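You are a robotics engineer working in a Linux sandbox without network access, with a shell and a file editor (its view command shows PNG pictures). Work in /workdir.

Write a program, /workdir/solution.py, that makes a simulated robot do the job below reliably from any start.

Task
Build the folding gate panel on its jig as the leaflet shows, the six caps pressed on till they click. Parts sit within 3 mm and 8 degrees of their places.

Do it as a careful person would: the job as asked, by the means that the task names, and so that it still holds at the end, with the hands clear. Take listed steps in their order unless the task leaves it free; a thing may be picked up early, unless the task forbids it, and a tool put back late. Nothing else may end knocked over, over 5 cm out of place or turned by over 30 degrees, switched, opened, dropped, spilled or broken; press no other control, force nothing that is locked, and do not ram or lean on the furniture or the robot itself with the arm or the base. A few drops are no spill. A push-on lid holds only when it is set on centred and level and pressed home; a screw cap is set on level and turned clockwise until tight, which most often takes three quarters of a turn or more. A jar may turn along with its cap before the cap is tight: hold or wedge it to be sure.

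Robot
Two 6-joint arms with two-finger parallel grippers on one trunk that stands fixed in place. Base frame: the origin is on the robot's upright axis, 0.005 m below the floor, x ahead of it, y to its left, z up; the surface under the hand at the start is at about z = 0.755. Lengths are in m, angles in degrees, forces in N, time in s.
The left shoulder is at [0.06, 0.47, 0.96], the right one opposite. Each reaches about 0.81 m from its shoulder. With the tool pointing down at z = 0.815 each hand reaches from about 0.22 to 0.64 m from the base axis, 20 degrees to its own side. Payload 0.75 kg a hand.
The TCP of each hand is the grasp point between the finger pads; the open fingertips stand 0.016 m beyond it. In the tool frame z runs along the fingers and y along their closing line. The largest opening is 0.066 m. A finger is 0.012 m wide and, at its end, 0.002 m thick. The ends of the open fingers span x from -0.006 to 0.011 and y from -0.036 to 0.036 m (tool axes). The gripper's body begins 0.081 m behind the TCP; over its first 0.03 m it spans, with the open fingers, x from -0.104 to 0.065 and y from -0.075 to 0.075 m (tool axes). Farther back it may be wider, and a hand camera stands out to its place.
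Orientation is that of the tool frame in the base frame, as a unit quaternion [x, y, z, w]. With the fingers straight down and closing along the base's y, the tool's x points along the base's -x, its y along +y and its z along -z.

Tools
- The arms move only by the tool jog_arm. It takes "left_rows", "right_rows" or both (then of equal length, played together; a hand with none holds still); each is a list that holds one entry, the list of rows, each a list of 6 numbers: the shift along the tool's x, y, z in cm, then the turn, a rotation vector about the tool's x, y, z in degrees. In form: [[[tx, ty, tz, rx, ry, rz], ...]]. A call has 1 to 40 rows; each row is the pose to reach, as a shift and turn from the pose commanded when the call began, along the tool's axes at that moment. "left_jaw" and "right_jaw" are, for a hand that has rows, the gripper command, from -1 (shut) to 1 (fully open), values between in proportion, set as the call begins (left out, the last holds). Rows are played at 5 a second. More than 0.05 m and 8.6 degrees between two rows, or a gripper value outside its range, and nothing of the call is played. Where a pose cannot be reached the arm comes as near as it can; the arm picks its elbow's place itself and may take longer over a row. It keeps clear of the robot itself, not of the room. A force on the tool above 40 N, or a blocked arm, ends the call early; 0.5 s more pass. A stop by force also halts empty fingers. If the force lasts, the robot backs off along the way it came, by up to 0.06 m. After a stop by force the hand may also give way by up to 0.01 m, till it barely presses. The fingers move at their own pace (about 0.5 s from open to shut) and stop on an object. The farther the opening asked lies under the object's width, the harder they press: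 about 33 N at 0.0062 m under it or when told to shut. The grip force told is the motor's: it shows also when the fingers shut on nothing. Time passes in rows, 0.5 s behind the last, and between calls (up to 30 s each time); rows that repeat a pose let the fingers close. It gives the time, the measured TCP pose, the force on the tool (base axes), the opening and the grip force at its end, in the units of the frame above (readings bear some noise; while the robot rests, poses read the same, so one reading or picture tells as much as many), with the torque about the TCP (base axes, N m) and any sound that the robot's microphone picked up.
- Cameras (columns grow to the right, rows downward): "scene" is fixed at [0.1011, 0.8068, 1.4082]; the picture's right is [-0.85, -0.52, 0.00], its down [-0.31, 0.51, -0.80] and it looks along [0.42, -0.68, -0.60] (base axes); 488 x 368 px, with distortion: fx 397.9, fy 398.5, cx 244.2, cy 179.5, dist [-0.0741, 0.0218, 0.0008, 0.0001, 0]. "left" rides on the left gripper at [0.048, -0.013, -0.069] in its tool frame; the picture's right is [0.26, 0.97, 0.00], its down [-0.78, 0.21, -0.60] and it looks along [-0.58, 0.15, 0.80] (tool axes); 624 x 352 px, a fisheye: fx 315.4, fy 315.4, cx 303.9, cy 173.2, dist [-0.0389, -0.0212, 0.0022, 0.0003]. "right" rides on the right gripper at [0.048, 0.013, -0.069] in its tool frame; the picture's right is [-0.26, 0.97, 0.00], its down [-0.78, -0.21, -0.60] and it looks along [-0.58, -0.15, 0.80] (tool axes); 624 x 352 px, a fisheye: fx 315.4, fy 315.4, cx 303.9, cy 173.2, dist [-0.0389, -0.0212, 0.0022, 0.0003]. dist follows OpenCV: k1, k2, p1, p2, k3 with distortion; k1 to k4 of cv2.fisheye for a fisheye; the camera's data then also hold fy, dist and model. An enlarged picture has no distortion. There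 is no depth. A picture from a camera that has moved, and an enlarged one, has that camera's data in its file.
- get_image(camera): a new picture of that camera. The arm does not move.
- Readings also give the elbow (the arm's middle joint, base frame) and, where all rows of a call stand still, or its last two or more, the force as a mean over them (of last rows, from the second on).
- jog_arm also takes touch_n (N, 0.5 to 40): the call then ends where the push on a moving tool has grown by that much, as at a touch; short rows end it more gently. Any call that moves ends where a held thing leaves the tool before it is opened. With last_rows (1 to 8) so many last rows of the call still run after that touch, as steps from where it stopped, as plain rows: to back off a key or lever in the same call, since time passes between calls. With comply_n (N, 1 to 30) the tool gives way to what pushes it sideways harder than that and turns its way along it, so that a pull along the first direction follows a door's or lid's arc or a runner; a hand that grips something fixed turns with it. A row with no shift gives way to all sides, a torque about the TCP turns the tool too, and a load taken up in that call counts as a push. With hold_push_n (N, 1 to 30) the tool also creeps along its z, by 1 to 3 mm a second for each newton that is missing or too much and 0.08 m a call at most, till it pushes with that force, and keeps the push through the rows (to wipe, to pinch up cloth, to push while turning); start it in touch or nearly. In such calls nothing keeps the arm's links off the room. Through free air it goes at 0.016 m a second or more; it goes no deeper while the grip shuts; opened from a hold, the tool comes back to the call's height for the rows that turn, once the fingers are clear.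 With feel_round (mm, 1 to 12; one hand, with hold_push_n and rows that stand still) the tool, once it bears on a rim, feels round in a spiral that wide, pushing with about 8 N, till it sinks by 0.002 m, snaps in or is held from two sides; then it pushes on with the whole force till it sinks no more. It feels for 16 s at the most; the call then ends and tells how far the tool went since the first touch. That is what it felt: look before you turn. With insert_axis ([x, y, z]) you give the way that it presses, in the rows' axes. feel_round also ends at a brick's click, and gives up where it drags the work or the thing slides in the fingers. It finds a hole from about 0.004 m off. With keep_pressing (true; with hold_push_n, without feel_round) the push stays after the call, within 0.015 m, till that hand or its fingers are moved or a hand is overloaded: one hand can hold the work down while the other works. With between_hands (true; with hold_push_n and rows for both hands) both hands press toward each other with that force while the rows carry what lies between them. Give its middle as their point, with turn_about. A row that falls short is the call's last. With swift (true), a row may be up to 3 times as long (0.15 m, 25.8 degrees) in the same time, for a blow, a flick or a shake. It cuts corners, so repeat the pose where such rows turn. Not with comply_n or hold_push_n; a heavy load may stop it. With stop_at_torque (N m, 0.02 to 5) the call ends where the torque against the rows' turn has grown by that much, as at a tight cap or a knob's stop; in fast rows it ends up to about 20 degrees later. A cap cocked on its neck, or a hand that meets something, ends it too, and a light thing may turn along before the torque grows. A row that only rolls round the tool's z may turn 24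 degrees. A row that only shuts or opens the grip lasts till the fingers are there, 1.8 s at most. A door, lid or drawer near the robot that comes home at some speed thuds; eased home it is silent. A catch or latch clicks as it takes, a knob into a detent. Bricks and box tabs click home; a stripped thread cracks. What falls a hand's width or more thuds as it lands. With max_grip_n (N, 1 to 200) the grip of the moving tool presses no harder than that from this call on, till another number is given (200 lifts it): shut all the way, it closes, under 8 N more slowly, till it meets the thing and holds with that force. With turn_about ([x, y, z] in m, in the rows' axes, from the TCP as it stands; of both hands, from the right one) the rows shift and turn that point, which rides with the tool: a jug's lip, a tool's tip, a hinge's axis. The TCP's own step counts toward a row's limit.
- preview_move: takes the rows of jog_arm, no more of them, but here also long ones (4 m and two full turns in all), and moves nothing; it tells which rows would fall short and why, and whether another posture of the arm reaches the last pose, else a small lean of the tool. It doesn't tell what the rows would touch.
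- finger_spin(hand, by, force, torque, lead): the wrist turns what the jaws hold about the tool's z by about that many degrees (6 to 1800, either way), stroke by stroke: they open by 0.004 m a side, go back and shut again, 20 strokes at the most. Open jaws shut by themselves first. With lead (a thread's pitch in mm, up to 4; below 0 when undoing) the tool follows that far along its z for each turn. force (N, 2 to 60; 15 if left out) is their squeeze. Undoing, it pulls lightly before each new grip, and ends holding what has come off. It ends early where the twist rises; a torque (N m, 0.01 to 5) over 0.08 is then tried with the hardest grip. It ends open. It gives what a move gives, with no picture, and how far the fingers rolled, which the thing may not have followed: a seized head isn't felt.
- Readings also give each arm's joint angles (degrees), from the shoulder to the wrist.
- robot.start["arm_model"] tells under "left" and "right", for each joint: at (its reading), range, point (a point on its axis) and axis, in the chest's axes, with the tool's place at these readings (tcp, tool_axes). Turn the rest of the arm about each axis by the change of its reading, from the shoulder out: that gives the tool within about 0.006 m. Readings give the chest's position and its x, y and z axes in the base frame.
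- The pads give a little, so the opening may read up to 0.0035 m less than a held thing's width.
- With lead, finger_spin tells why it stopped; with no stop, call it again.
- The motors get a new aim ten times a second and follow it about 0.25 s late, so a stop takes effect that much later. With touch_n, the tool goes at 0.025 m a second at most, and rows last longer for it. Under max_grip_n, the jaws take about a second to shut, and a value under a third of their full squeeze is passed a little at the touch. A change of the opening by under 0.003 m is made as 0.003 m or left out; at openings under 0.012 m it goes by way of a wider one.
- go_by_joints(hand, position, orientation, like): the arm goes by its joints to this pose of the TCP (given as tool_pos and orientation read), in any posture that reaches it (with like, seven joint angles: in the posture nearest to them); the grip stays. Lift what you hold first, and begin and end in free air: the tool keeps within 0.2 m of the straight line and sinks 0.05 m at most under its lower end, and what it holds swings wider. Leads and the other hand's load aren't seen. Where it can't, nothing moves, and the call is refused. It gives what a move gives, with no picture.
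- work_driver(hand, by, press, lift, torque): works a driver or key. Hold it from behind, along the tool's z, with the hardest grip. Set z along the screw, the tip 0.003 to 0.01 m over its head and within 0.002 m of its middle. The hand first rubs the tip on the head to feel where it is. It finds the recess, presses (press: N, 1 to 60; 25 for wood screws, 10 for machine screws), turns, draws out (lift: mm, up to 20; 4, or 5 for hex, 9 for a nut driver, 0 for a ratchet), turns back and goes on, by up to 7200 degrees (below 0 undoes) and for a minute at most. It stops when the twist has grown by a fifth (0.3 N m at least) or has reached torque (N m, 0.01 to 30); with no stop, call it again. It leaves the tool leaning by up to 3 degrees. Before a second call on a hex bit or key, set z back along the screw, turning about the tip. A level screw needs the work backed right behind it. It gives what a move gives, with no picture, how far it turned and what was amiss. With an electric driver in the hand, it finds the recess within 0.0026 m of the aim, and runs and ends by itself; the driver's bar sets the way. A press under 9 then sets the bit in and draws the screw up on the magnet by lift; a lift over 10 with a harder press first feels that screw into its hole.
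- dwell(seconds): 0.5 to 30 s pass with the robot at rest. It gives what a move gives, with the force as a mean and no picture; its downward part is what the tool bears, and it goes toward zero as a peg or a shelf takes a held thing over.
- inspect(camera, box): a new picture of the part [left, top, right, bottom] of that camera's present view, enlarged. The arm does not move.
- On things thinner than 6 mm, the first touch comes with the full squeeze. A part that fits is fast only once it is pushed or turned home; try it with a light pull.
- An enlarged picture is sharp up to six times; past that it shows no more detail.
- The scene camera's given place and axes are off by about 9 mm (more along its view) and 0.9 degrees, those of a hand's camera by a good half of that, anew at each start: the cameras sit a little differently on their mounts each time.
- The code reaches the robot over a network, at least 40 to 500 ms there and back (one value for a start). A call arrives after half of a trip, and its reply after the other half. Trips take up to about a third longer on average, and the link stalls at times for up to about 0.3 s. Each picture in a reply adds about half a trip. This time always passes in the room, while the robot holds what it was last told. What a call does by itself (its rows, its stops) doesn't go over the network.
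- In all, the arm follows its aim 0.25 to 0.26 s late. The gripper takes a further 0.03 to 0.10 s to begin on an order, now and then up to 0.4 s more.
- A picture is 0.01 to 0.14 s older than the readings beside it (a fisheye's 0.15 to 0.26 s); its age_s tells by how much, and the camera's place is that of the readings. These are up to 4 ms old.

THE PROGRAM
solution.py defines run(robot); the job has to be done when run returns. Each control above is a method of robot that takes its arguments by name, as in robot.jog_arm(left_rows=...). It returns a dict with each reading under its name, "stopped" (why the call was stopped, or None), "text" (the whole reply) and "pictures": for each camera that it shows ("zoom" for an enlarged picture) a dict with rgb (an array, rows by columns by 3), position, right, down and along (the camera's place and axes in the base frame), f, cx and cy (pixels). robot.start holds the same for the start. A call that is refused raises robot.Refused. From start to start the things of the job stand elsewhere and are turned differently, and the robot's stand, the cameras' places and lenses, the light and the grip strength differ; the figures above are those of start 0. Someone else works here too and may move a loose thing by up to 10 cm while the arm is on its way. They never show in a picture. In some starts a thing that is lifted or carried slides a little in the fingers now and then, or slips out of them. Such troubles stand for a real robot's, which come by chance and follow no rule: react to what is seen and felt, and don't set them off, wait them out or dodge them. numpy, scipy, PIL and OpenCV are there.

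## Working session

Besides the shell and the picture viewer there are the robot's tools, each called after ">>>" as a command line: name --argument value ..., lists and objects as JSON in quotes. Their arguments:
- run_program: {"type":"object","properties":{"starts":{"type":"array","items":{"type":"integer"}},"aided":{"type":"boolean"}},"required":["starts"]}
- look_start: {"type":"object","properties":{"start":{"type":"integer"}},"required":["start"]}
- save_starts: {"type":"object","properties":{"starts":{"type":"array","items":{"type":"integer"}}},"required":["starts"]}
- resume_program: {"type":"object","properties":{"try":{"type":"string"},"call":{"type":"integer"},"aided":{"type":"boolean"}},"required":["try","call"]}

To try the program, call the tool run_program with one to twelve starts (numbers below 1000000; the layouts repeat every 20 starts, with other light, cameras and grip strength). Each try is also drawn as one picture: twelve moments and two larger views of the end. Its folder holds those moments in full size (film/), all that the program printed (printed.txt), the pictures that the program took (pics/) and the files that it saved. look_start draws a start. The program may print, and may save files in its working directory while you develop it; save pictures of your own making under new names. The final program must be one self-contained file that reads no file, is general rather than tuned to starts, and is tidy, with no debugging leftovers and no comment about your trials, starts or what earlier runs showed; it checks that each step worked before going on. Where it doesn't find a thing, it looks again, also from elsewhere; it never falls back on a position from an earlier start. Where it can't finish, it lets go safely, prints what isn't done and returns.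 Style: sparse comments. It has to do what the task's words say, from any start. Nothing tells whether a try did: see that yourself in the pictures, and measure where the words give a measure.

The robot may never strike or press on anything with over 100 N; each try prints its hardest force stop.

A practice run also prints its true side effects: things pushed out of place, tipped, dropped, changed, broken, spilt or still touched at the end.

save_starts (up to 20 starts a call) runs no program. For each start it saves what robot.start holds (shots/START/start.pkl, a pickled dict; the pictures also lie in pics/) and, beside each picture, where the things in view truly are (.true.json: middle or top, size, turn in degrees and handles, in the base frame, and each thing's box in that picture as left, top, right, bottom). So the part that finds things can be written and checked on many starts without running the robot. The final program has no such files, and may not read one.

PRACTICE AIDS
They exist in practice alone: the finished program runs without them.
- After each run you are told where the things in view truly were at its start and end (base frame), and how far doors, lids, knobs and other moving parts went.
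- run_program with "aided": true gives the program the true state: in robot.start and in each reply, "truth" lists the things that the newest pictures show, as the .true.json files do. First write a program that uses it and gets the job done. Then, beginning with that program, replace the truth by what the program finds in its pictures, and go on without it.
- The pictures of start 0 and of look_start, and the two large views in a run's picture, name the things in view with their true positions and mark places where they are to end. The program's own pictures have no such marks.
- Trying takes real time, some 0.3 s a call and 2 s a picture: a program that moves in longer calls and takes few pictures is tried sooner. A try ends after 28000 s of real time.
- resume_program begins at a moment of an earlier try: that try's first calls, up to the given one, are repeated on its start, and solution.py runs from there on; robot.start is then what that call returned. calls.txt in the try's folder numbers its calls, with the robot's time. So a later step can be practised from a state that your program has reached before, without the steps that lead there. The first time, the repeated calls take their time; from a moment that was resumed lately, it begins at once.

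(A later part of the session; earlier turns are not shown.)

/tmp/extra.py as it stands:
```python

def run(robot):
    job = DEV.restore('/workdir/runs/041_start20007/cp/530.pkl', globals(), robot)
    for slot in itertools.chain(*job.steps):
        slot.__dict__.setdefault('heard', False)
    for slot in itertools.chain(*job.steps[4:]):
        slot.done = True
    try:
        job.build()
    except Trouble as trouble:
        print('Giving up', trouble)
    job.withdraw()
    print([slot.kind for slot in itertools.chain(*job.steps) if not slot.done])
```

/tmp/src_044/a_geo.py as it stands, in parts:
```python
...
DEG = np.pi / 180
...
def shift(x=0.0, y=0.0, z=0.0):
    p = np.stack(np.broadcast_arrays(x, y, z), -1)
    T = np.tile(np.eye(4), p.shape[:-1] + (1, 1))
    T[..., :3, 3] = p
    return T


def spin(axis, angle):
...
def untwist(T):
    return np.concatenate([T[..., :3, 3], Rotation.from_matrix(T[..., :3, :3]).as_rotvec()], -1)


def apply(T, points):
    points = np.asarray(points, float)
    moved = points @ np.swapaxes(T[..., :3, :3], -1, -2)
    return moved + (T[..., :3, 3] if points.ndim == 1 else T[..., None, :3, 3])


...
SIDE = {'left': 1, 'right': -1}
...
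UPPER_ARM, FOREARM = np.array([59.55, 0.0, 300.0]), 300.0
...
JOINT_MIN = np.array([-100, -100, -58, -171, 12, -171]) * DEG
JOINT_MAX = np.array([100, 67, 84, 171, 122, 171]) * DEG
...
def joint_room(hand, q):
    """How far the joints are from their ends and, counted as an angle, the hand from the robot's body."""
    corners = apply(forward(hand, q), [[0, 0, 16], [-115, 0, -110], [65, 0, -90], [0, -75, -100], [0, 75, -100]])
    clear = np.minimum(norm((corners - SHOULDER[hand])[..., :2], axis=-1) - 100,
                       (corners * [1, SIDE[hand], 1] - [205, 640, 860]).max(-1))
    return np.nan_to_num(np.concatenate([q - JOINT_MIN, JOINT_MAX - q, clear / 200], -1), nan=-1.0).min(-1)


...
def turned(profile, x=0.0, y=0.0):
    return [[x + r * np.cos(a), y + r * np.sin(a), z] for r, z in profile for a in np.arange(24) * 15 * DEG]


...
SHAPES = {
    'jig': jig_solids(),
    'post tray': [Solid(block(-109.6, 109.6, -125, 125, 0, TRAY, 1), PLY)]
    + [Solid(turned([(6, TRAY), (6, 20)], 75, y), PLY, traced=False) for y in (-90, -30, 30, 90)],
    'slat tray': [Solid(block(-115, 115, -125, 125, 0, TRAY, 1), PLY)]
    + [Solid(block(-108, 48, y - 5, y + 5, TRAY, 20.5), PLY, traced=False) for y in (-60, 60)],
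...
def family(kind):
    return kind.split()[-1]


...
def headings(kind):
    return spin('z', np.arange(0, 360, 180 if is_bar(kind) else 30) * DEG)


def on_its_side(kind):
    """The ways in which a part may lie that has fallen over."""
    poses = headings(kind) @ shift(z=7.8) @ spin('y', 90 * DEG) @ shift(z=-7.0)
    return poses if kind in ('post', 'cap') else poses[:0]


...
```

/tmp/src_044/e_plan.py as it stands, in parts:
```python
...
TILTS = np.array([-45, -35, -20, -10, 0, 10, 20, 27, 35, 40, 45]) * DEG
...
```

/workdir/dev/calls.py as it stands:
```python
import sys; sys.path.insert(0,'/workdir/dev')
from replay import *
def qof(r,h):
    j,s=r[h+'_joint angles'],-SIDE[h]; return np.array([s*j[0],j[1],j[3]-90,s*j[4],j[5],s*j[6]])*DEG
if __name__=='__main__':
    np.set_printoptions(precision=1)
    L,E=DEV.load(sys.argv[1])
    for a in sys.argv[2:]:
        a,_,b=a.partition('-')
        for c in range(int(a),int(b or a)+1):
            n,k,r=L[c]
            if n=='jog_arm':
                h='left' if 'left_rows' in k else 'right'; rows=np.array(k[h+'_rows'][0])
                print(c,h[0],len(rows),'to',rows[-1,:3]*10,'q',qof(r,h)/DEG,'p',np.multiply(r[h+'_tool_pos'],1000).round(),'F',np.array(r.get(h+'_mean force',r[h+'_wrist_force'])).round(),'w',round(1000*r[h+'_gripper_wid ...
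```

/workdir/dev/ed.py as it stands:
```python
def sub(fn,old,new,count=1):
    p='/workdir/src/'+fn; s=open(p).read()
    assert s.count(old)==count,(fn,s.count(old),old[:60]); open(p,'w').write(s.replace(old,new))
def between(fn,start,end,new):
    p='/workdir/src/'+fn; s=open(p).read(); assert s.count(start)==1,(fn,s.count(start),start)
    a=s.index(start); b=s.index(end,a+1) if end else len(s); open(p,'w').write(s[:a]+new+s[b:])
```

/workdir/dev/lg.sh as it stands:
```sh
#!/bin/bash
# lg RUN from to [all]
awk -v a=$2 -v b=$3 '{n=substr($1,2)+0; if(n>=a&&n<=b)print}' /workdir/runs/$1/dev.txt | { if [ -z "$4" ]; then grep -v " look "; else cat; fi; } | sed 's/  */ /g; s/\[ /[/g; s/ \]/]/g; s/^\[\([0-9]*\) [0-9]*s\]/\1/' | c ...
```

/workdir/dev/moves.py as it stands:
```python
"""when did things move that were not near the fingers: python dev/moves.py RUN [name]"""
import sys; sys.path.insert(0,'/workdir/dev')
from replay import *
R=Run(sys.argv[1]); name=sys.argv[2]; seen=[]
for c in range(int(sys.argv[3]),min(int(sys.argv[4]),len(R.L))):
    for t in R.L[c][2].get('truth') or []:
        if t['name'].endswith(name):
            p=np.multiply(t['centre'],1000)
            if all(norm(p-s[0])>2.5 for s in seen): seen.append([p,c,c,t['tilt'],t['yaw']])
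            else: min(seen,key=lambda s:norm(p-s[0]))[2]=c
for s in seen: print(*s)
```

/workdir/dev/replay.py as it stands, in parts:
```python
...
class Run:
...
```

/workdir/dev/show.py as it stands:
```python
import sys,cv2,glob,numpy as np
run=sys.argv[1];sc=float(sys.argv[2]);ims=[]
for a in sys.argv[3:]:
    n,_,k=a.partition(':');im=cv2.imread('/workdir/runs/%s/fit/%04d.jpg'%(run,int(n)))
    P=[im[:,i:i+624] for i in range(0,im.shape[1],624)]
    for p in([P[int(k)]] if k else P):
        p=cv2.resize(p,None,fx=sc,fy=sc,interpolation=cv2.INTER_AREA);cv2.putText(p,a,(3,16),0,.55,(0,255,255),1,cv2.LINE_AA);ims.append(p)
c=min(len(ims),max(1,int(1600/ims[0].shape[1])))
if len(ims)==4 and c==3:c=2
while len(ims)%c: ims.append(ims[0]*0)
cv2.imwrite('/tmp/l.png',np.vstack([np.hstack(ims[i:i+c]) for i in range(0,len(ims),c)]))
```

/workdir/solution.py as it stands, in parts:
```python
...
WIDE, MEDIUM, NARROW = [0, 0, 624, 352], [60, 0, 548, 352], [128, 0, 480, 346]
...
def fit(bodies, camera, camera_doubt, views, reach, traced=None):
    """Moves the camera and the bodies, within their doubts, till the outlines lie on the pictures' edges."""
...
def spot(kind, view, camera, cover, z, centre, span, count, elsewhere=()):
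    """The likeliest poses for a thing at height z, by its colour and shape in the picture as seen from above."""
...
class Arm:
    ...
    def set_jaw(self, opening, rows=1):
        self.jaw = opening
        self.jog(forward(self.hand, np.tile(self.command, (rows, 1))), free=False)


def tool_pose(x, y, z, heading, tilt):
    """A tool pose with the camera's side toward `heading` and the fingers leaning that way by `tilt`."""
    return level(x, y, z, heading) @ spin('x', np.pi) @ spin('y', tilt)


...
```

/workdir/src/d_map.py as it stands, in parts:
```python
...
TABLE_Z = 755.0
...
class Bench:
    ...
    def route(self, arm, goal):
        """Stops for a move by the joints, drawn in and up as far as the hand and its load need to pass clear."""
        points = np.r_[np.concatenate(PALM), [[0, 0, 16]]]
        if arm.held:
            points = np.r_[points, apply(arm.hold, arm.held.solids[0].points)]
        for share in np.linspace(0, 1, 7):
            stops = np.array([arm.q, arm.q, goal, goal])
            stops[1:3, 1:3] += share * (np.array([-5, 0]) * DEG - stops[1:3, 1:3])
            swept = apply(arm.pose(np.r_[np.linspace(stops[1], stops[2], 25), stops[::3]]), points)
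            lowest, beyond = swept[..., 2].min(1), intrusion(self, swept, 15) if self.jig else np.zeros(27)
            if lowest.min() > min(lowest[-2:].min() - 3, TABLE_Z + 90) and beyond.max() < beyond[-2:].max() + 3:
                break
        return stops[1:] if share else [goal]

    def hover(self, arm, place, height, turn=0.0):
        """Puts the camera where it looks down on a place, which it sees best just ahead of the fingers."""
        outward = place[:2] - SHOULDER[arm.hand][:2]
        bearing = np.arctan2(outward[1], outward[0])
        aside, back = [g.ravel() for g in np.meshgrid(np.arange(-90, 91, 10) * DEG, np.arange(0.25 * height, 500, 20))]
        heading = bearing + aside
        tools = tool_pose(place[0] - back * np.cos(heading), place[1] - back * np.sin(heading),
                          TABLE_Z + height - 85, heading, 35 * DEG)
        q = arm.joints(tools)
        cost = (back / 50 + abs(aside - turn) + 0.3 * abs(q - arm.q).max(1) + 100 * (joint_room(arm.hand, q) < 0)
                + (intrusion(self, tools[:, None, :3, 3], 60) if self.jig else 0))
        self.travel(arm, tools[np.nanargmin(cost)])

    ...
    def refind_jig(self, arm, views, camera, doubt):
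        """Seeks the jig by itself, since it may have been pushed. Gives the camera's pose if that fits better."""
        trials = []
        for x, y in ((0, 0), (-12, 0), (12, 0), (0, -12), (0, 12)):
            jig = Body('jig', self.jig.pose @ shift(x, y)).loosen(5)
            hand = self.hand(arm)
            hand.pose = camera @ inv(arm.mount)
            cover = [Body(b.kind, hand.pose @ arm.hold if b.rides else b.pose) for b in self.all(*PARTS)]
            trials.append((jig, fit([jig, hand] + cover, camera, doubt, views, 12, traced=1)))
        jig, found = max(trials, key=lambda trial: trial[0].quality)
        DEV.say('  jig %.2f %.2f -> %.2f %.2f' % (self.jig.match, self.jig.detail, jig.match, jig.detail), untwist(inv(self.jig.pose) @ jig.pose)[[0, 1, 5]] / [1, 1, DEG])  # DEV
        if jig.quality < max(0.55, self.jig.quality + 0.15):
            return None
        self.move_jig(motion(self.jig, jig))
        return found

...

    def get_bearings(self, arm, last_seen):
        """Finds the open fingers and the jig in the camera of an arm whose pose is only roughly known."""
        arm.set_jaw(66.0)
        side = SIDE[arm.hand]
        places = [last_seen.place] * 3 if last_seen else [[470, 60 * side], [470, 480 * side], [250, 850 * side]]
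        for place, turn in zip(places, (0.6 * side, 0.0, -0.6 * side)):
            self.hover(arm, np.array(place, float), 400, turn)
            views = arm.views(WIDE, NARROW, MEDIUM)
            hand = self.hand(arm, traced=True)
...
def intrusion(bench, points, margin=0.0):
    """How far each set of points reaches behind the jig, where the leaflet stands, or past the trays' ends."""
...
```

```bash
cd /workdir && bash dev/lg.sh 044_start30004 0 16 all; python dev/calls.py 044_start30004 3-14; echo; bash dev/lg.sh 044_start30017 835 860 all; python dev/calls.py 044_start30017 838-856; cat runs/044_start30017/printed.txt | head -40
```

```text
8 fingers 0.95 87 [-3.17 -4.21 -12.23] [169. 160. 136.]
8 jig [(np.float64(0.98), 376), (np.float64(0.08), 450), (np.float64(0.39), 419), (np.float64(0.3), 395)]
8 look r reach 3 match 367/376 jig 0.98 0.93 cam [-0.04 -0.01 -0.01 -0. 0. 0.]
9 STOPPED stopped in row 12 (right hand): the arm was blocked (upper arm on something outside); the commanded pose is now the meas
3 r 3 to [-0. -0.  0.] q [10.  -3.1 -0.4  0.  94.4  9.9] p [ 394. -411. 1081.] F [3. 1. 2.] w 66 []
4 l 22 to [-28.3 454.2 -38.3] q [ -7.5 -25.2  21.6   1.3  83.6 -64.2] p [ 319.  440. 1079.] F [ 7. -1.  5.] w 66 []
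5 r 31 to [ 21.5 344.6   8.3] q [  63.1   15.7  -15.9  -30.5   72.4 -116.9] p [ 372.  -68. 1070.] F [-4. -8. -3.] w 66 []
9 r 15 to [-151.4  296.2  -53.3] q [  53.   -40.2   43.7  -28.7   66.1 -118. ] p [ 264. -345. 1045.] F [ 1. -1. -5.] w 66 []
11 l 3 to [ 0. -0.  0.] q [ -7.5 -25.2  21.6   1.4  83.5 -64.4] p [ 319.  441. 1079.] F [ 3. -0.  3.] w 66 []
12 r 13 to [70.  93.2  2.5] q [   8.   -25.    21.3   -1.7   83.6 -117.7] p [ 320. -440. 1080.] F [-6. -0. -6.] w 66 []
13 l 23 to [ 125.6 -224.4  -15.8] q [-40.9   8.4 -18.2  14.6  84.6  31.7] p [ 433.  214. 1113.] F [-8.  8. -6.] w 66 []
14 l 23 to [-237.7 -214.6   -6. ] q [-74.5  40.8 -56.6  28.1  84.8 127.2] p [ 310.  -78. 1066.] F [-5. 19. -7.] w 66 []

835 PRESS [0.65 0.47 -0.11] [1.62 3.68 8.84]
836 PRESS [0.63 0.51 -0.19] [-2.28 -4.17 12.24]
837 PRESS [0.56 0.44 -0.45] [-3.59 -7.58 17.93]
838 SOUND heard snap
838 PRESS [0.43 0.02 -1.63] [-2.41 -6.25 21.05]
842 DONE cap ((0, 1),)
842 PLAN cap right tilt 27 off 3 cost 6.28 
845 look r reach 10 match 184/230 jig 0.00 0.60 cam [0.95 0.04 0.7 -0.18 -0.01 0.04]
845 retry 0.66 0.42 0.87 0.86 6 [0.66 0.42 0.8]
845 part 0.87 0.86/95 w 50.3 [0.69 -5.95 7.8 -66.99 70.72 66.99]
845 TROUBLE the cap lies another way round
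845 TROUBLE no arm can bring a cap to its place
848 STOPPED stopped in row 7 (right hand): the arm was blocked; the commanded pose is now the measured one
850 STOPPED stopped in row 6 (right hand): the arm was blocked (hand on something outside); the commanded pose is now the measured
855 look r reach 8 match 741/912 jig 0.75 0.55 cam [0.77 0.45 -0.71 -0.16 -0.07 0.03]
855 PLAN shift slat tray 1.08 [-4.35 33.62 0.07] by [30. -60. 10.5]
859 look r reach 8 match 330/649 jig 0.56 0.41 cam [-0. 1.05 0.39 0.06 0.06 -0.05]
859 jig 0.56 0.41 -> 0.57 0.47 [-6.92 -0.28 -0.14]
838 r 6 to [-2.   6.   8.6] q [ 61.1  51.8 -26.7 -28.6  77.4 -61.5] p [389. -68. 798.] F [-2. -6. 21.] w 14 []
839 r 10 to [ 12.7 -14.  -24.7] q [ 61.2  52.  -27.  -28.7  77.7 -61.6] p [388. -67. 798.] F [1. 2. 3.] w 14 []
840 r 4 to [0. 0. 0.] q [ 61.2  52.  -27.  -28.8  77.7 -61.5] p [389. -68. 798.] F [1. 2. 2.] w 29 []
841 r 11 to [ 28.4  -3.9 -54. ] q [ 61.2  48.2 -28.3 -28.4  82.3 -64. ] p [389. -67. 841.] F [ 1.  1. -7.] w 29 []
842 r 3 to [0. 0. 0.] q [ 61.2  48.2 -28.9 -28.1  82.8 -64.2] p [389. -66. 844.] F [ 0.  0. -6.] w 50 []
843 r 24 to [211.8 321.9 128.8] q [ 3.  15.5 31.2 -0.7 70.   1.7] p [ 314. -459.  836.] F [10.  1. -5.] w 50 []
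846 r 6 to [  4.8  -0.5 -22.6] q [ 3.  12.6 30.  -0.7 73.8  1.7] p [ 315. -459.  858.] F [ 0. -0. -7.] w 50 []
847 r 26 to [ -39.  -122.8 -341.5] q [-22.4  -5.3   0.2  26.7  58.5  46.1] p [ 503. -570. 1148.] F [ 5. -2.  0.] w 50 []
848 r 26 to [ 149.4 -341.6   21.2] q [-24.   -6.1  -0.5  38.8  52.6  58.4] p [ 521. -567. 1190.] F [-6.  3. -2.] w 50 []
850 r 22 to [   7.  -396.1  -33.1] q [-25.   -6.   -0.2  41.2  55.8  55.2] p [ 515. -562. 1186.] F [-0. -1.  2.] w 50 []
852 r 16 to [ 102.  -329.7   98.9] q [  6.1  -8.4  53.1  41.1  15.5 122.9] p [ 391. -399.  890.] F [10.  1. -2.] w 50 []
853 r 3 to [0. 0. 0.] q [  6.3  -8.4  53.1  39.9  15.4 124. ] p [ 391. -399.  890.] F [ 8. -0. -3.] w 66 []
856 r 25 to [ 31.7 -33.4  29.6] q [16.3  3.1 33.5  6.8 37.9 42.1] p [ 411. -352.  886.] F [-9. -3. -1.] w 50 []
Trying again: the post slipped out.
Trying again: the cap lies another way round.
Trying again: no arm can bring a cap to its place.
Looking elsewhere: stopped in row 7 (right hand): the arm was blocked.
Looking elsewhere: stopped in row 6 (right hand): the arm was blocked (hand on something outside).
Trying again: the cap lies another way round.
The panel is built and all six caps have clicked.
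real 2387 s cpu 128 s
```

View /workdir/runs/044_start30004/film.png

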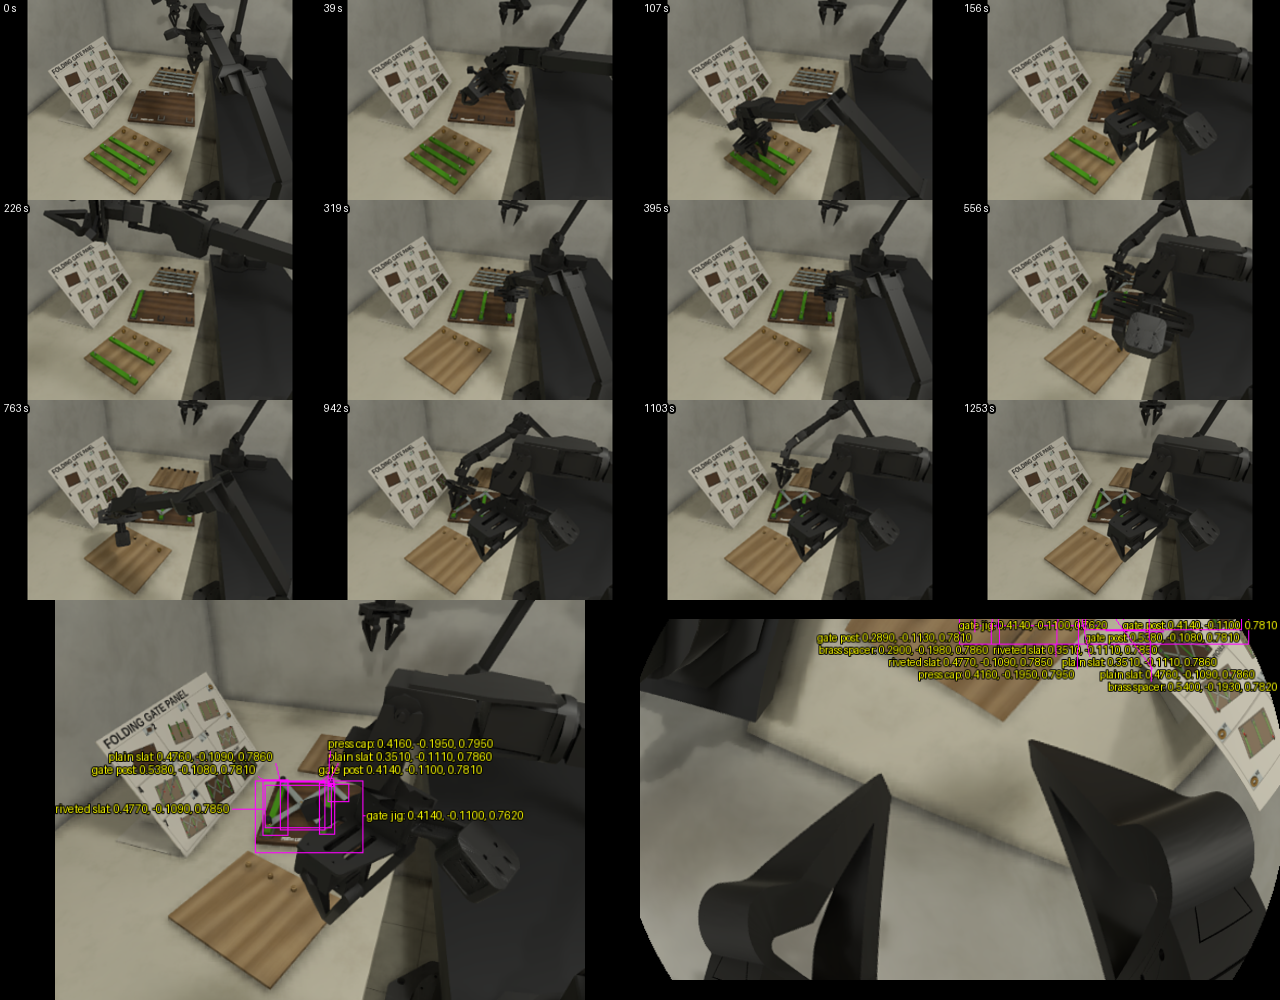

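```bash
cd /workdir && bash dev/lg.sh 044_start30018 0 3000 all | grep "PLAN\|TROUBLE\|DONE\|STOPPED" | uniq -f1 | sed -n 20,70p | cut -c1-140; python dev/moves.py 044_start30018 spacer 0 3000 | tail -22
```

```text
419 DONE plain slat ((-1, 1), (0, -1))
419 PLAN spacer left tilt 27 off 3 cost 10.4 rest [62.5 100. 14.5 -0.]
446 PLAN spacer right tilt 27 off 3 cost 0.84 
481 DONE spacer ((-1, -1),)
498 PLAN spacer left tilt 27 off 3 cost 6.63 
531 DONE spacer ((1, 1),)
531 PLAN cap right tilt 27 off 3 cost 6.2 
576 DONE cap ((1, 1),)
576 PLAN cap right tilt 27 off 3 cost 6.1 
586 TROUBLE the spacer does not lie as it should
622 PLAN spacer right tilt 40 off 3 cost 1.46 
625 TROUBLE the spacer is not where it should be
660 PLAN spacer right tilt 35 off 4 cost 3.4 
663 TROUBLE the spacer is not where it should be
698 PLAN spacer right tilt 45 off 3 cost 5.81 
701 TROUBLE the spacer is not where it should be
736 PLAN spacer right tilt 45 off 3 cost 7.42 
739 TROUBLE the spacer is not where it should be
775 PLAN spacer right tilt 27 off 3 cost 8.99 
778 TROUBLE the spacer is not where it should be
813 PLAN spacer right tilt -35 off -4 cost 10.14 rest [-345.67 53.78 10.5 -3.14]
816 TROUBLE the spacer is not where it should be
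820 PLAN spacer right tilt 45 off 3 cost 10.73 
824 TROUBLE the spacer is not where it should be
859 PLAN spacer right tilt -45 off -3 cost 10.9 rest [-323.04 20.34 10.5 -3.14]
862 TROUBLE the spacer is not where it should be
897 PLAN spacer right tilt 35 off 4 cost 12.01 
901 TROUBLE the spacer is not where it should be
936 PLAN spacer right tilt 45 off 3 cost 13.7 
939 TROUBLE the spacer is not where it should be
974 PLAN spacer right tilt -45 off -3 cost 13.89 rest [-323.08 20.48 10.5 -3.14]
977 TROUBLE the spacer is not where it should be
981 PLAN spacer right tilt 35 off 4 cost 16.46 
985 TROUBLE the spacer is not where it should be
1020 PLAN spacer right tilt -35 off -4 cost 15.17 rest [-345.61 53.49 10.5 -3.14]
1023 TROUBLE the spacer is not where it should be
1058 PLAN spacer right tilt 27 off 3 cost 17.38 
1062 TROUBLE the spacer is not where it should be
1097 PLAN spacer right tilt -45 off -3 cost 17.81 rest [-323.01 20.36 10.5 -3.14]
1100 TROUBLE the spacer is not where it should be
1135 PLAN spacer right tilt 45 off 3 cost 8.25 
1139 TROUBLE the spacer is not where it should be
1174 PLAN spacer right tilt -35 off -4 cost 19.2 rest [-345.63 53.69 10.5 -3.14]
1177 TROUBLE the spacer is not where it should be
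[361.  32. 779.] 440 440 1 -101.0
[360.  32. 776.] 441 441 0 -101.0
[361.  32. 773.] 442 459 0 -101.0
[360.  34. 818.] 460 462 1 -100.0
[360.  34. 851.] 463 463 1 -100.0
[ 540. -164.  850.] 464 466 0 -143.0
[ 555. -144.  813.] 467 469 1 -143.0
[ 555. -144.  808.] 470 470 1 -143.0
[ 554. -145.  804.] 471 471 1 -143.0
[ 555. -144.  801.] 472 472 1 -143.0
[ 555. -144.  797.] 473 475 1 -143.0
[ 555. -144.  791.] 476 563 1 -143.0
[570. 268. 818.] 510 512 0 -74.0
[569. 269. 850.] 513 513 0 -74.0
[371. 117. 852.] 514 516 0 -124.0
[371.  95. 810.] 517 519 0 -124.0
[370.  96. 807.] 520 520 1 -124.0
[370.  96. 804.] 521 522 1 -124.0
[371.  96. 795.] 523 526 1 -124.0
[371.  95. 791.] 527 1178 0 -124.0
[ 560. -140.  838.] 564 564 14 62.0
[554. -52. 779.] 565 1178 90 105.0
```

View /workdir/runs/044_start30018/film.png

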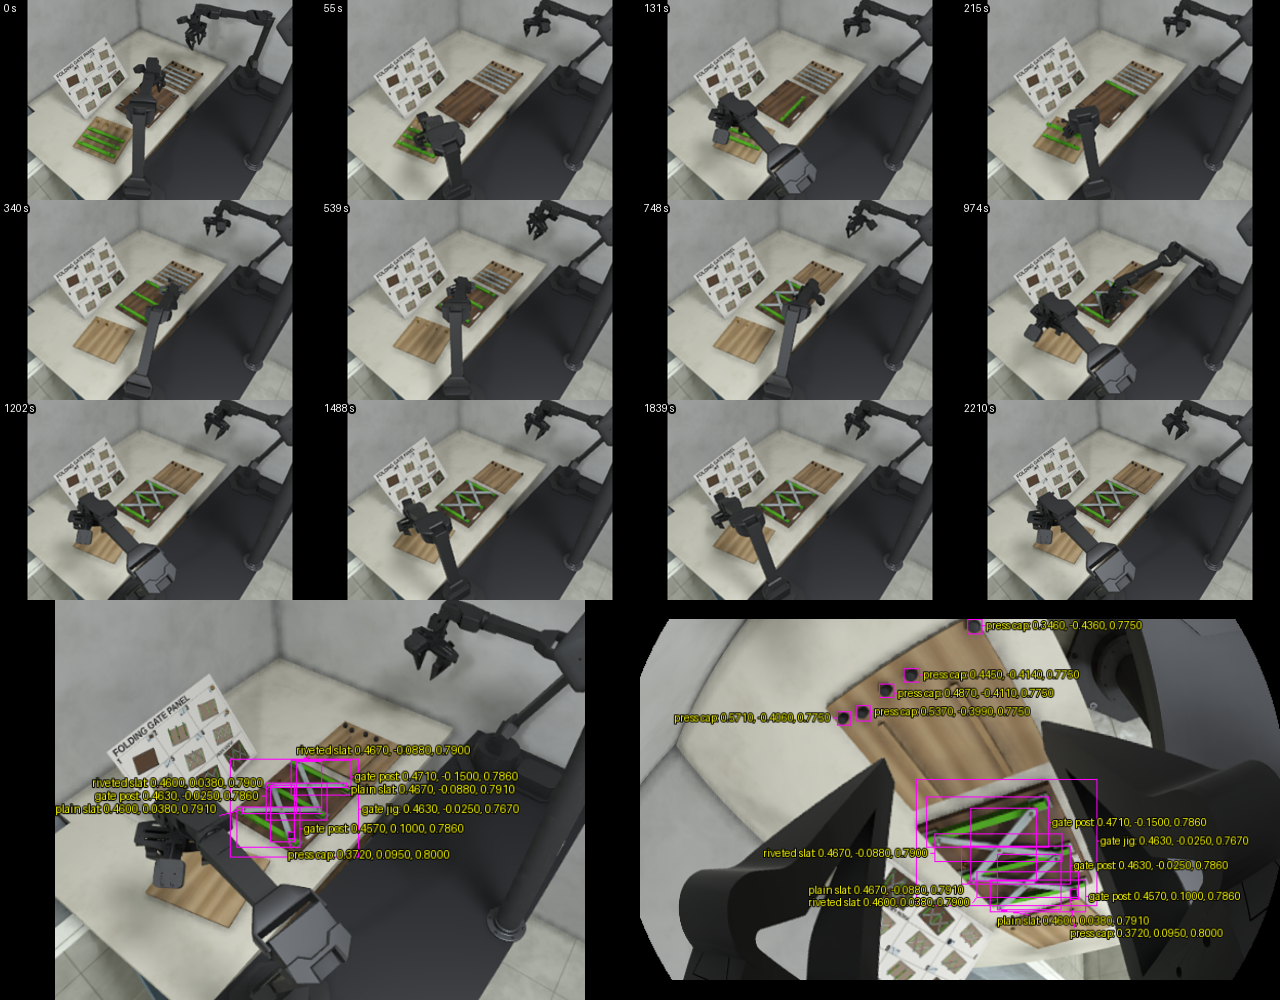

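```bash
cd /workdir && bash dev/lg.sh 044_start30018 548 590 all | cut -c1-150; python dev/calls.py 044_start30018 556-570; bash dev/lg.sh 044_start30018 590 626 all | cut -c1-150;
```

```text
549 look r reach 5 match 226/234 jig 0.00 0.60 cam [0.09 0.25 0.11 0.04 -0.03 -0.01]
549 load 1.00 0.98/92 w 14.5 [-0.06 0.03 0.11 -0.24 -0.06 0.]
553 look r reach 4 match 706/769 jig 0.98 0.94 cam [0.18 -0.85 -1.55 -0.02 0.07 0.15]
553 retry 0.80 0.70 0.83 0.75 3 [0.1 0.08 1.33]
553 load 0.80 0.70/95 w 14.5 [0.26 0.36 2.61 -0.26 0.15 0.01]
553 guides [125.41 -0.04]
556 look r reach 3 match 524/570 jig 0.98 0.94 cam [-0.15 0.43 -0.21 0.13 -0.1 -0.03]
556 load 0.93 0.89/76 w 14.5 [-0.14 -0.27 -0.14 0.02 0. -0.]
560 SETTLED [0.29 0.23 -0.43] play 0.18
561 DOWN 9.5 [0.56 0.54 1.96] push 0.34
562 DOWN 9.5 [0.75 0.45 0.25] push 0.42
563 DOWN 7.2 [0.01 1.05 1.42] push 1.25
564 DOWN 2.5 [0.51 1.61 1.05] push 2.12
565 DOWN 2.5 [0.08 1.04 1.24] push 0.25
567 look r reach 3 match 450/506 jig 0.92 0.78 cam [0.2 0.34 0.04 0.14 0.08 0.02]
567 retry 0.71 0.69 0.73 0.71 1 [0.02 -0.01 -0.47]
567 load 0.71 0.69/68 w 14.5 [-0.02 -0.1 -0.08 -0.07 0. -0.]
567 SEEN [0.33 0.71 -5.38]
568 DOWN 1.0 [0.41 0.85 2.44] push 0.98
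569 DOWN 1.0 [1.04 2.11 2.31] push 2.83
570 PRESS [0.06 0.24 -0.01] [1.19 1.52 10.39]
571 PRESS [0.18 0.23 -0.3] [-0.26 -0.88 15.01]
572 SOUND heard snap
572 PRESS [-0.03 -0.45 -1.7] [3.48 4.81 20.33]
576 DONE cap ((1, 1),)
576 PLAN cap right tilt 27 off 3 cost 6.1 
580 look r reach 4 match 1025/1405 jig 0.63 0.41 cam [-0.42 -1.19 -0.52 -0.25 -0.05 0.05]
580 jig 0.63 0.41 -> 0.82 0.76 [-4.52 0.51 -0.]
580 look r reach 4 match 977/1392 jig 0.62 0.41 cam [1.84 0.63 -0.11 0.05 -0.24 -0.05]
580 PUT 0.33 0.34/54 col 0.00 [-0.34 -4.55]
583 look r reach 4 match 988/1422 jig 0.60 0.36 cam [0.31 0.07 -0.09 -0.05 -0.07 -0.03]
583 jig 0.60 0.36 -> 0.80 0.70 [-1.54 -0.22 -0.04]
583 look r reach 4 match 994/1415 jig 0.79 0.69 cam [0.41 0.16 0.03 0. 0.01 -0.01]
583 PUT 0.13 0.05/55 col 0.00 [0.19 -1.59]
586 look r reach 4 match 951/1396 jig 0.47 0.43 cam [1.31 0.35 -0.2 -0.08 -0.37 -0.06]
586 PUT 0.05 0.09/42 col 0.00 [0. 0.]
586 TROUBLE the spacer does not lie as it should
590 look r reach 8 match 1115/1565 jig 0.62 0.49 cam [1.12 0.82 -0.76 0.08 0.03 0.13]
557 r 5 to [-2.6  1.3  5.1] q [ 58.2  51.1 -30.9  14.3  44.6 150.9] p [367.  91. 821.] F [ -7. -12.   3.] w 14 ['nudge']
558 r 5 to [-1.4 -2.3 -0.5] q [ 58.4  51.1 -30.9  13.9  44.9 150.5] p [365.  91. 821.] F [ -6. -10.   1.] w 14 ['glide']
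559 r 5 to [ 0.1  4.3 -0.2] q [ 58.2  51.5 -31.7  13.9  45.5 150.1] p [367.  91. 822.] F [-10. -15.   2.] w 14 ['nudge']
560 r 5 to [-1.7 -1.6  0.3] q [ 58.2  51.5 -31.5  13.9  45.4 150. ] p [367.  91. 820.] F [1. 1. 3.] w 14 ['nudge']
561 r 5 to [-0.2 -0.   2. ] q [ 58.2  51.5 -31.5  13.9  45.2 150. ] p [367.  91. 820.] F [ -7. -10.   3.] w 14 []
562 r 5 to [-0.6 -0.7  2. ] q [ 58.2  51.7 -31.5  13.9  45.1 150. ] p [368.  91. 818.] F [-3. -5.  4.] w 14 []
563 r 5 to [ 0.8 -1.1  1.3] q [ 58.3  51.9 -31.6  13.9  45.1 150. ] p [367.  92. 817.] F [ -9. -15.   4.] w 14 []
564 r 6 to [-7.7  1.3  7. ] q [ 58.2  52.1 -30.8  14.6  43.5 149.4] p [367.  92. 812.] F [2. 4. 6.] w 14 []
565 r 6 to [ 4.3  0.  -4.2] q [ 58.3  52.1 -31.   14.3  44.  149.6] p [367.  92. 812.] F [ -8. -13.   2.] w 14 []
568 r 5 to [-1.  -0.1  2.4] q [ 58.3  52.2 -31.1  14.3  44.  149.6] p [367.  92. 812.] F [-5. -9.  4.] w 14 []
569 r 5 to [-0.4  0.9  1.1] q [ 58.3  52.4 -31.5  14.3  44.  149.5] p [368.  93. 812.] F [ -9. -14.   6.] w 14 []
570 r 6 to [-8.1 -1.4  6.7] q [ 58.2  52.4 -31.4  14.8  43.9 149.1] p [368.  93. 812.] F [ 1.  2. 10.] w 14 []
590 look r reach 8 match 1115/1565 jig 0.62 0.49 cam [1.12 0.82 -0.76 0.08 0.03 0.13]
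593 look r reach 8 match 1045/1631 jig 0.32 0.17 cam [-0.03 -1.33 0.85 -0.1 -0.17 -0.15]
593 jig 0.32 0.17 -> 0.54 0.48 [-2.79 -2.47 -1.08]
598 look l reach 8 match 733/769 jig 0.96 0.87 cam [7.06 -1.7 0.24 0.1 -0.06 -0.14]
601 look l reach 8 match 651/697 jig 0.91 0.81 cam [1.03 -0.48 0.23 0.01 -0.05 0.02]
604 look l reach 8 match 397/415 jig 0.87 0.72 cam [0.75 -0.07 -0.1 -0.07 0.12 0.05]
608 look l reach 8 match 475/528 jig 1.00 0.93 cam [-4.17 -0.64 0.52 0.09 0.58 -0.11]
612 look l reach 8 match 326/360 jig 0.97 0.86 cam [-0.54 -1.84 -0.5 -0.1 0.16 0.04]
615 look l reach 8 match 225/227 jig 1.00 0.77 cam [0.74 -0.39 -0.43 0.07 0.25 0.09]
618 look l reach 8 match 542/610 jig 0.97 0.90 cam [1.2 -1.58 2.02 -0.52 -0.49 0.01]
622 look r reach 8 match 1418/1787 jig 0.85 0.75 cam [-0.56 0.51 -0.67 -0.03 0.46 0.1]
622 PLAN spacer right tilt 40 off 3 cost 1.46 
625 look r reach 10 match 1003/1442 jig 0.71 0.54 cam [-0.2 0.53 -0.12 0.09 -0.05 0.07]
625 retry 0.25 0.22 0.26 0.24 1 [5.1 -2. 0.]
625 part 0.25 0.22/69 w 50.5 [0. 0. 0. 0. 0. 0.]
625 TROUBLE the spacer is not where it should be
```

```bash
cd /workdir && for n in jig post slat; do echo $n; python dev/moves.py 044_start30018 $n 540 600 | tail -12; done; grep -n "^56[2-6]" runs/044_start30018/calls.txt | cut -c1-200; python - <<'E'
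import sys; sys.path.insert(0,'/workdir/dev')
from replay import *
R=Run('044_start30018')
for c in (563,564,565,566): print(c,R.L[c][2].get('time_s'),R.L[c][2].get('heard'))
E
python dev/show.py 044_start30018 1 622:1 625:1 590:1 586:1; ls -la /tmp/l.png
```

```text
jig
[463. -25. 767.] 540 599 0 -87.0
post
[463. -25. 786.] 540 599 0 -87.0
[456. 100. 786.] 540 599 0 93.0
[ 470. -149.  786.] 540 599 0 -87.0
slat
[467. -87. 790.] 540 599 0 57.0
[460.  37. 790.] 540 599 0 -123.0
[467. -88. 794.] 564 564 4 130.0
562:562 959.7 s jog_arm
563:563 961.3 s jog_arm
564:564 963.1 s jog_arm
565:565 964.9 s jog_arm
566:566 965.0 s inspect
563 961.3 None
564 963.1 None
565 964.9 None
566 None None
-rw-r--r-- 1 agent agent 1724487 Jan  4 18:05 /tmp/l.png
```

View /tmp/l.png

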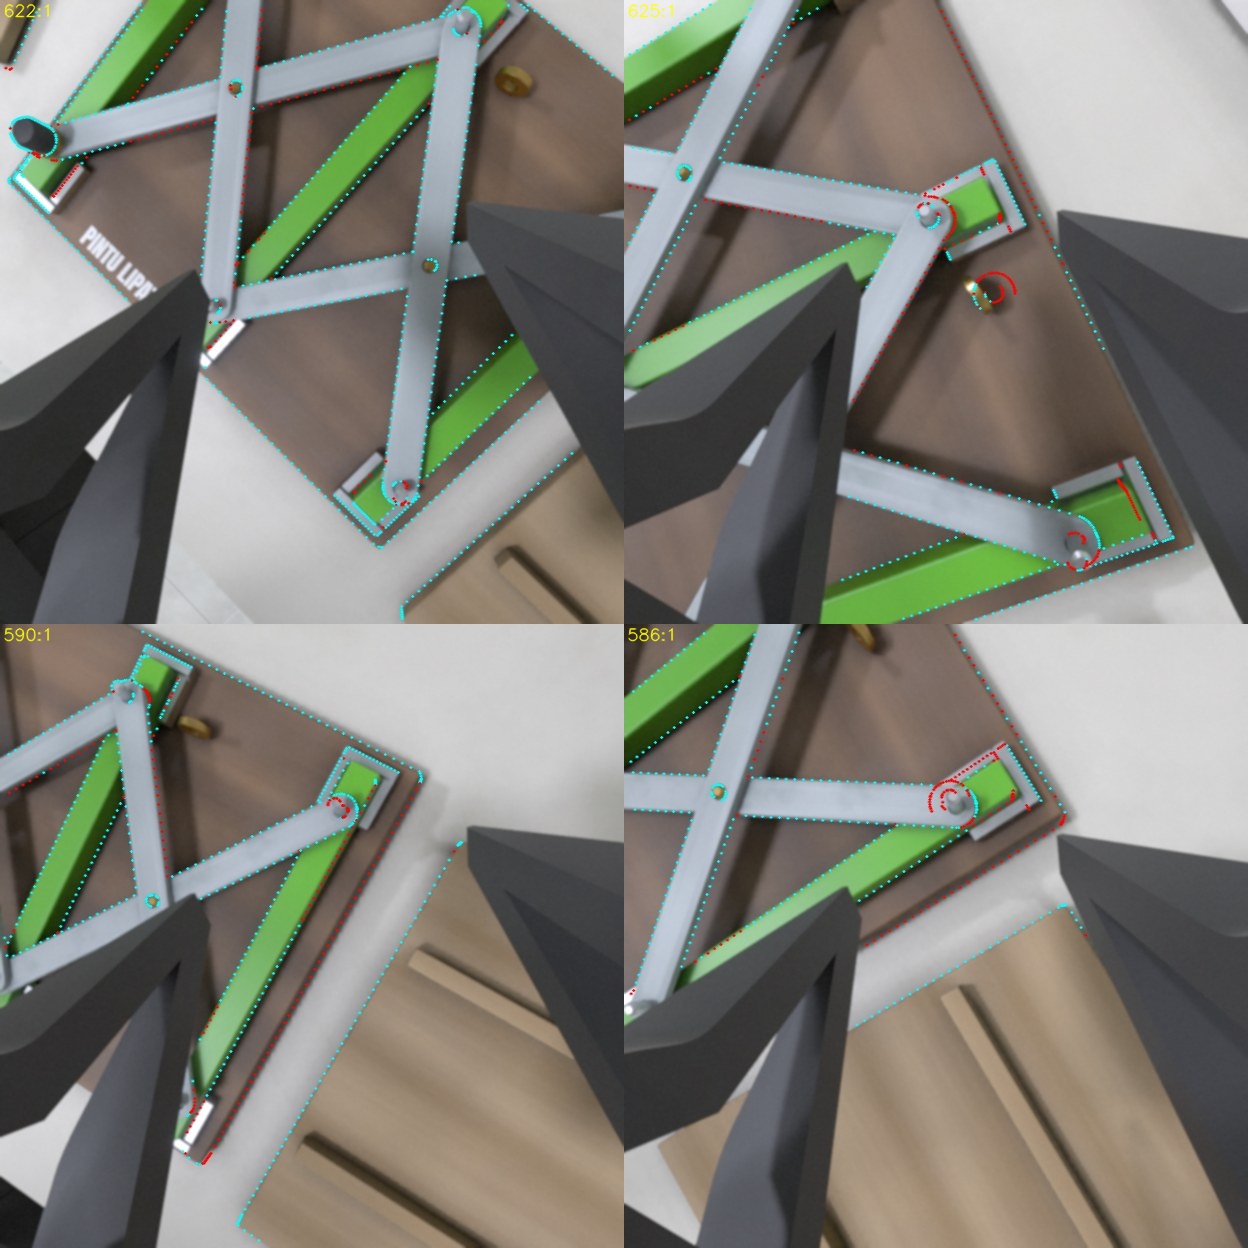

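```bash
cd /workdir && ls runs/044_start30018/ runs/044_start30018/cp 2>/dev/null | tr '\n' ' '; cat dev/resume_extra.py; cat dev/ed.py; cat dev/build.py; sed -n 1,47p dev/devhook.py
```

```text
runs/044_start30018/: calls.txt cp dev.txt film film.png fit log.pkl pics printed.txt solution.py  runs/044_start30018/cp: 1020.pkl 1058.pkl 1097.pkl 1135.pkl 1174.pkl 130.pkl 165.pkl 201.pkl 239.pkl 268.pkl 30.pkl 304.pkl 345.pkl 382.pkl 419.pkl 446.pkl 498.pkl 531.pkl 57.pkl 576.pkl 622.pkl 660.pkl 698.pkl 736.pkl 775.pkl 813.pkl 820.pkl 859.pkl 897.pkl 91.pkl 936.pkl 974.pkl 981.pkl import sys
RUN,CP,STEPS=sys.argv[1],sys.argv[2],int(sys.argv[3]) if len(sys.argv)>3 else 6
open('/tmp/extra.py','w').write(f'''
def run(robot):
    job = DEV.restore('/workdir/runs/{RUN}/cp/{CP}.pkl', globals(), robot)
    for slot in itertools.chain(*job.steps):
        slot.__dict__.setdefault('heard', False)
    for slot in itertools.chain(*job.steps[{STEPS}:]):
        slot.done = True
    try:
        job.build()
    except Trouble as trouble:
        print('Giving up', trouble)
    job.withdraw()
    print([slot.kind for slot in itertools.chain(*job.steps) if not slot.done])
''')
import subprocess; subprocess.run(['python','/workdir/dev/build.py','/tmp/extra.py'])
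def sub(fn,old,new,count=1):
    p='/workdir/src/'+fn; s=open(p).read()
    assert s.count(old)==count,(fn,s.count(old),old[:60]); open(p,'w').write(s.replace(old,new))
def between(fn,start,end,new):
    p='/workdir/src/'+fn; s=open(p).read(); assert s.count(start)==1,(fn,s.count(start),start)
    a=s.index(start); b=s.index(end,a+1) if end else len(s); open(p,'w').write(s[:a]+new+s[b:])
import sys,glob,re
src=''.join(open(f).read() for f in sorted(glob.glob('/workdir/src/[a-y]_*.py')))
if len(sys.argv)>1 and sys.argv[1]=='final':
    out='\n'.join(l for l in src.split('\n') if not l.endswith('# DEV'))
    open('/workdir/solution.py','w').write(out)
else:
    src=src.replace('import itertools\n','import itertools, sys; sys.path.insert(0,"/workdir/dev"); import devhook as DEV\n',1)
    open('/workdir/dev/core.py','w').write(src)
    if len(sys.argv)>1 and sys.argv[1]!='core':
        extra=open(sys.argv[1]).read() if sys.argv[1]!='dev' else ''
        open('/workdir/solution.py','w').write(src+'\n'+extra+'\nrun=DEV.wrap(run,globals())\n')
import numpy as np, cv2, pickle, time, traceback, os
np.set_printoptions(precision=2,suppress=True,linewidth=220)
last=[];LOG=[];EV=[];SAVE=False;N=[0];G={};T=[0.0]
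def fitted(sets):
    global last; last=sets
def draw(e,scale=1):
    im=np.clip(e.view.image*1.25,0,255); im=cv2.resize(im,None,fx=scale,fy=scale,interpolation=cv2.INTER_CUBIC); im=(255*(np.clip(im,0,255)/255.)**.75).astype(np.uint8)
    for u,f in zip(e.pixels,e.found):
        p=((u+.5)*scale-.5); cv2.circle(im,tuple((p*16).astype(int)),13,(0,255,255) if f else (255,0,0),-1,cv2.LINE_AA,4)
    return im
def say(*a):
    print('[%d %.0fs]'%(len(LOG)-1,T[0]),*[np.round(x,2) if isinstance(x,(float,np.floating)) else x for x in a],flush=True,file=open('dev.txt','a') if SAVE else None)
def event(name,**k): EV.append((len(LOG)-1,name,k))
def looked(arm,world,*a):
    event('look',hand=arm.hand,q=arm.q.copy(),tool=arm.pose(),mount=arm.mount.copy(),white=arm.white,opening=arm.opening,bodies=[(b.kind,b.pose.copy(),b.rides,b.edges,b.match,b.doubt.copy()) for b in world.bodies])
    if SAVE and last:
        os.makedirs('fit',exist_ok=True); cv2.imwrite('fit/%04d.jpg'%(len(LOG)-1),np.hstack([draw(e) for e in last])[...,::-1],[cv2.IMWRITE_JPEG_QUALITY,88])
    if a: say(*a)
class Proxy:
    def __init__(s,r): s._r=r;s.Refused=r.Refused;s.start=r.start;LOG.append(('start',{},slim(r.start)))
    def __getattr__(s,n):
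        def f(**k):
            try: r=getattr(s._r,n)(**k)
            except s.Refused as e:
                say('REFUSED',n,str(e)[:300]); LOG.append((n,k,None)); raise
            LOG.append((n,k,slim(r))); T[0]=r.get('time_s',T[0])
            if r.get('stopped'): say('STOPPED',r['stopped'][:150])
            for key in r:
                if 'sound' in key or 'heard' in key: say('SOUND',key,r[key])
            return r
        return f
def slim(r):
    r=dict(r); r['pictures']={c:{k:v for k,v in p.items() if k!='rgb'} for c,p in (r.get('pictures') or {}).items()}; return r
def wrap(run,g):
    def go(robot):
        global SAVE,G; SAVE=True; G=g; t=time.time()
        try: run(Proxy(robot))
        except Exception: print(traceback.format_exc()[-700:])
        pickle.dump((LOG,EV),open('log.pkl','wb')); print('real %.0f s cpu %.0f s'%(time.time()-t,time.process_time()))
    return go
def load(run):
    import glob
    d=glob.glob('/workdir/runs/%s*'%run)[0] if not os.path.isdir('/workdir/runs/'+run) else '/workdir/runs/'+run
    L,E=pickle.load(open(d+'/log.pkl','rb')); files=sorted(glob.glob(d+'/pics/*_zoom.png'),key=lambda f:int(os.path.basename(f).split('_')[0])); it=iter(files[-sum(n=='inspect' and bool(r) for n,k,r in L):])
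    for n,k,r in L:
        if n=='inspect' and r: r['pictures']['zoom']['file']=next(it,None)
    return L,E
```

```bash
cd /workdir && cat > /tmp/e1.py <<'E'
import sys; sys.path.insert(0,'/workdir/dev')
from ed import *
sub('a_geo.py','''    """How far the joints are from their ends and, counted as an angle, the hand from the robot's body."""
''','''    """The least of: the joints' way to their ends, the hand's to the robot's body, the elbow's to past its side."""
''')
sub('a_geo.py','''    return np.nan_to_num(np.concatenate([q - JOINT_MIN, JOINT_MAX - q, clear / 200], -1), nan=-1.0).min(-1)
''','''    elbow = 80 - np.minimum(apply(spin('y', q[..., 1]), UPPER_ARM)[..., :1], 0) * np.sin(q[..., :1]) * SIDE[hand]
    return np.nan_to_num(np.concatenate([q - JOINT_MIN, JOINT_MAX - q, clear / 200, elbow / 200], -1), nan=-1).min(-1)
''')
sub('a_geo.py','''    poses = headings(kind) @ shift(z=7.8) @ spin('y', 90 * DEG) @ shift(z=-7.0)
    return poses if kind in ('post', 'cap') else poses[:0]
''','''    poses = headings(kind) @ shift(z=7.8) @ spin('y', 90 * DEG) @ shift(*-SHAPES[kind][0].middle)
    return poses[:0] if family(kind) == 'slat' else poses
''')
between('d_map.py','''        for share in np.linspace(0, 1, 7):
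            stops''','''    def hover''','''        routes = []
        for share, tucked in itertools.product(np.linspace(0, 1, 7), np.array([[-5, 0], [-25, 10]]) * DEG):
            stops = np.array([arm.q, arm.q, goal, goal])
            stops[1:3, 1:3] += share * (tucked - stops[1:3, 1:3])
            swept = apply(arm.pose(np.r_[np.linspace(stops[1], stops[2], 25), stops[::3]]), points)
            lowest, beyond = swept[..., 2].min(1), intrusion(self, swept, 15) if self.jig else np.zeros(27)
            dip = min(lowest[-2:].min() - 3, TABLE_Z + 90) - lowest.min()
            routes.append((max(0, 3 * dip, beyond.max() - beyond[-2:].max() - 3), stops[1:] if share else [goal]))
        return min(routes, key=lambda route: route[0])[1]

''')
between('d_map.py','''    def get_bearings(self''','''            trials = []
            for pose in spot('jig\'''','''    def find_fingers(self, arm, view):
        """Corrects the camera's mount by where the open fingers show. Tells whether they do."""
        trials = []
        for aside in [(0, 0, 0), *turned([(10, 0)])[::3]]:
            hand = self.hand(arm, traced=True)
            camera = fit([hand], hand.pose @ arm.mount @ shift(*aside), np.diag([4] * 3 + [0.004] * 3), [view], 12)
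            trials.append((hand.match, inv(hand.pose) @ camera))
        match, mount = max(trials, key=lambda trial: trial[0])
        DEV.say('fingers', match, untwist(inv(arm.mount) @ mount)[:3], arm.white)  # DEV
        if match > 0.6:
            arm.mount = mount
        return match > 0.6

    def get_bearings(self, arm, last_seen):
        """Finds the jig in the camera of an arm whose pose is only roughly known."""
        arm.set_jaw(66.0)
        side = SIDE[arm.hand]
        places = [last_seen.place] * 3 if last_seen else [[470, 60 * side], [470, 480 * side], [600, 400 * side]]
        for place, turn in zip(places, (0.6 * side, 0.0, 0.6 * side)):
            self.hover(arm, np.array(place, float), 400, turn)
            views = arm.views(WIDE, NARROW, MEDIUM)
            if not self.find_fingers(arm, views[1]):
                continue
            camera = arm.pose() @ arm.mount
''')
sub('d_map.py',"spot('jig', views[0], camera, [hand], TABLE_Z","spot('jig', views[0], camera, [self.hand(arm)], TABLE_Z")
sub('e_plan.py','''    if kind == 'cap':
        found +=''','''    if kind == 'spacer':
        found += [(tool_pose(0, 0, 2, 90 * DEG, TILTS + side * DEG) @ pinch, 0) for side in (-90, 90)]
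    if kind == 'cap':
        found +=''')
E
python /tmp/e1.py && python dev/build.py dev && python dev/undef.py solution.py; sed -n '/def get_bearings/,/def ready/p' src/d_map.py
```

```text
unused [] []
    def get_bearings(self, arm, last_seen):
        """Finds the jig in the camera of an arm whose pose is only roughly known."""
        arm.set_jaw(66.0)
        side = SIDE[arm.hand]
        places = [last_seen.place] * 3 if last_seen else [[470, 60 * side], [470, 480 * side], [600, 400 * side]]
        for place, turn in zip(places, (0.6 * side, 0.0, 0.6 * side)):
            self.hover(arm, np.array(place, float), 400, turn)
            views = arm.views(WIDE, NARROW, MEDIUM)
            if not self.find_fingers(arm, views[1]):
                continue
            camera = arm.pose() @ arm.mount
            trials = []
            for pose in spot('jig', views[0], camera, [self.hand(arm)], TABLE_Z, camera[:2, 3], 550, 4):
                jig = Body('jig', pose).loosen(30)
                found = fit([jig, self.hand(arm)], camera, arm.camera_doubt(), views[1:], 45)
                trials.append((jig.match * (jig.edges > 150), jig, found))
            DEV.say('jig', [(round(j.match, 2), round(j.edges)) for _, j, _ in trials])  # DEV
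            match, jig, found = max(trials, key=lambda t: t[0], default=(0, None, None))
            if match > 0.6:
                if not self.jig:
                    self.jig = jig.loosen(0)
                    self.bodies.append(jig)
                arm.found_at(motion(jig, self.jig) @ found, 0.5)
                self.look(arm, views=views[1:])
                self.discover_trays(arm, views[::2])
                return True
        return False

    def ready(self, arm):
```

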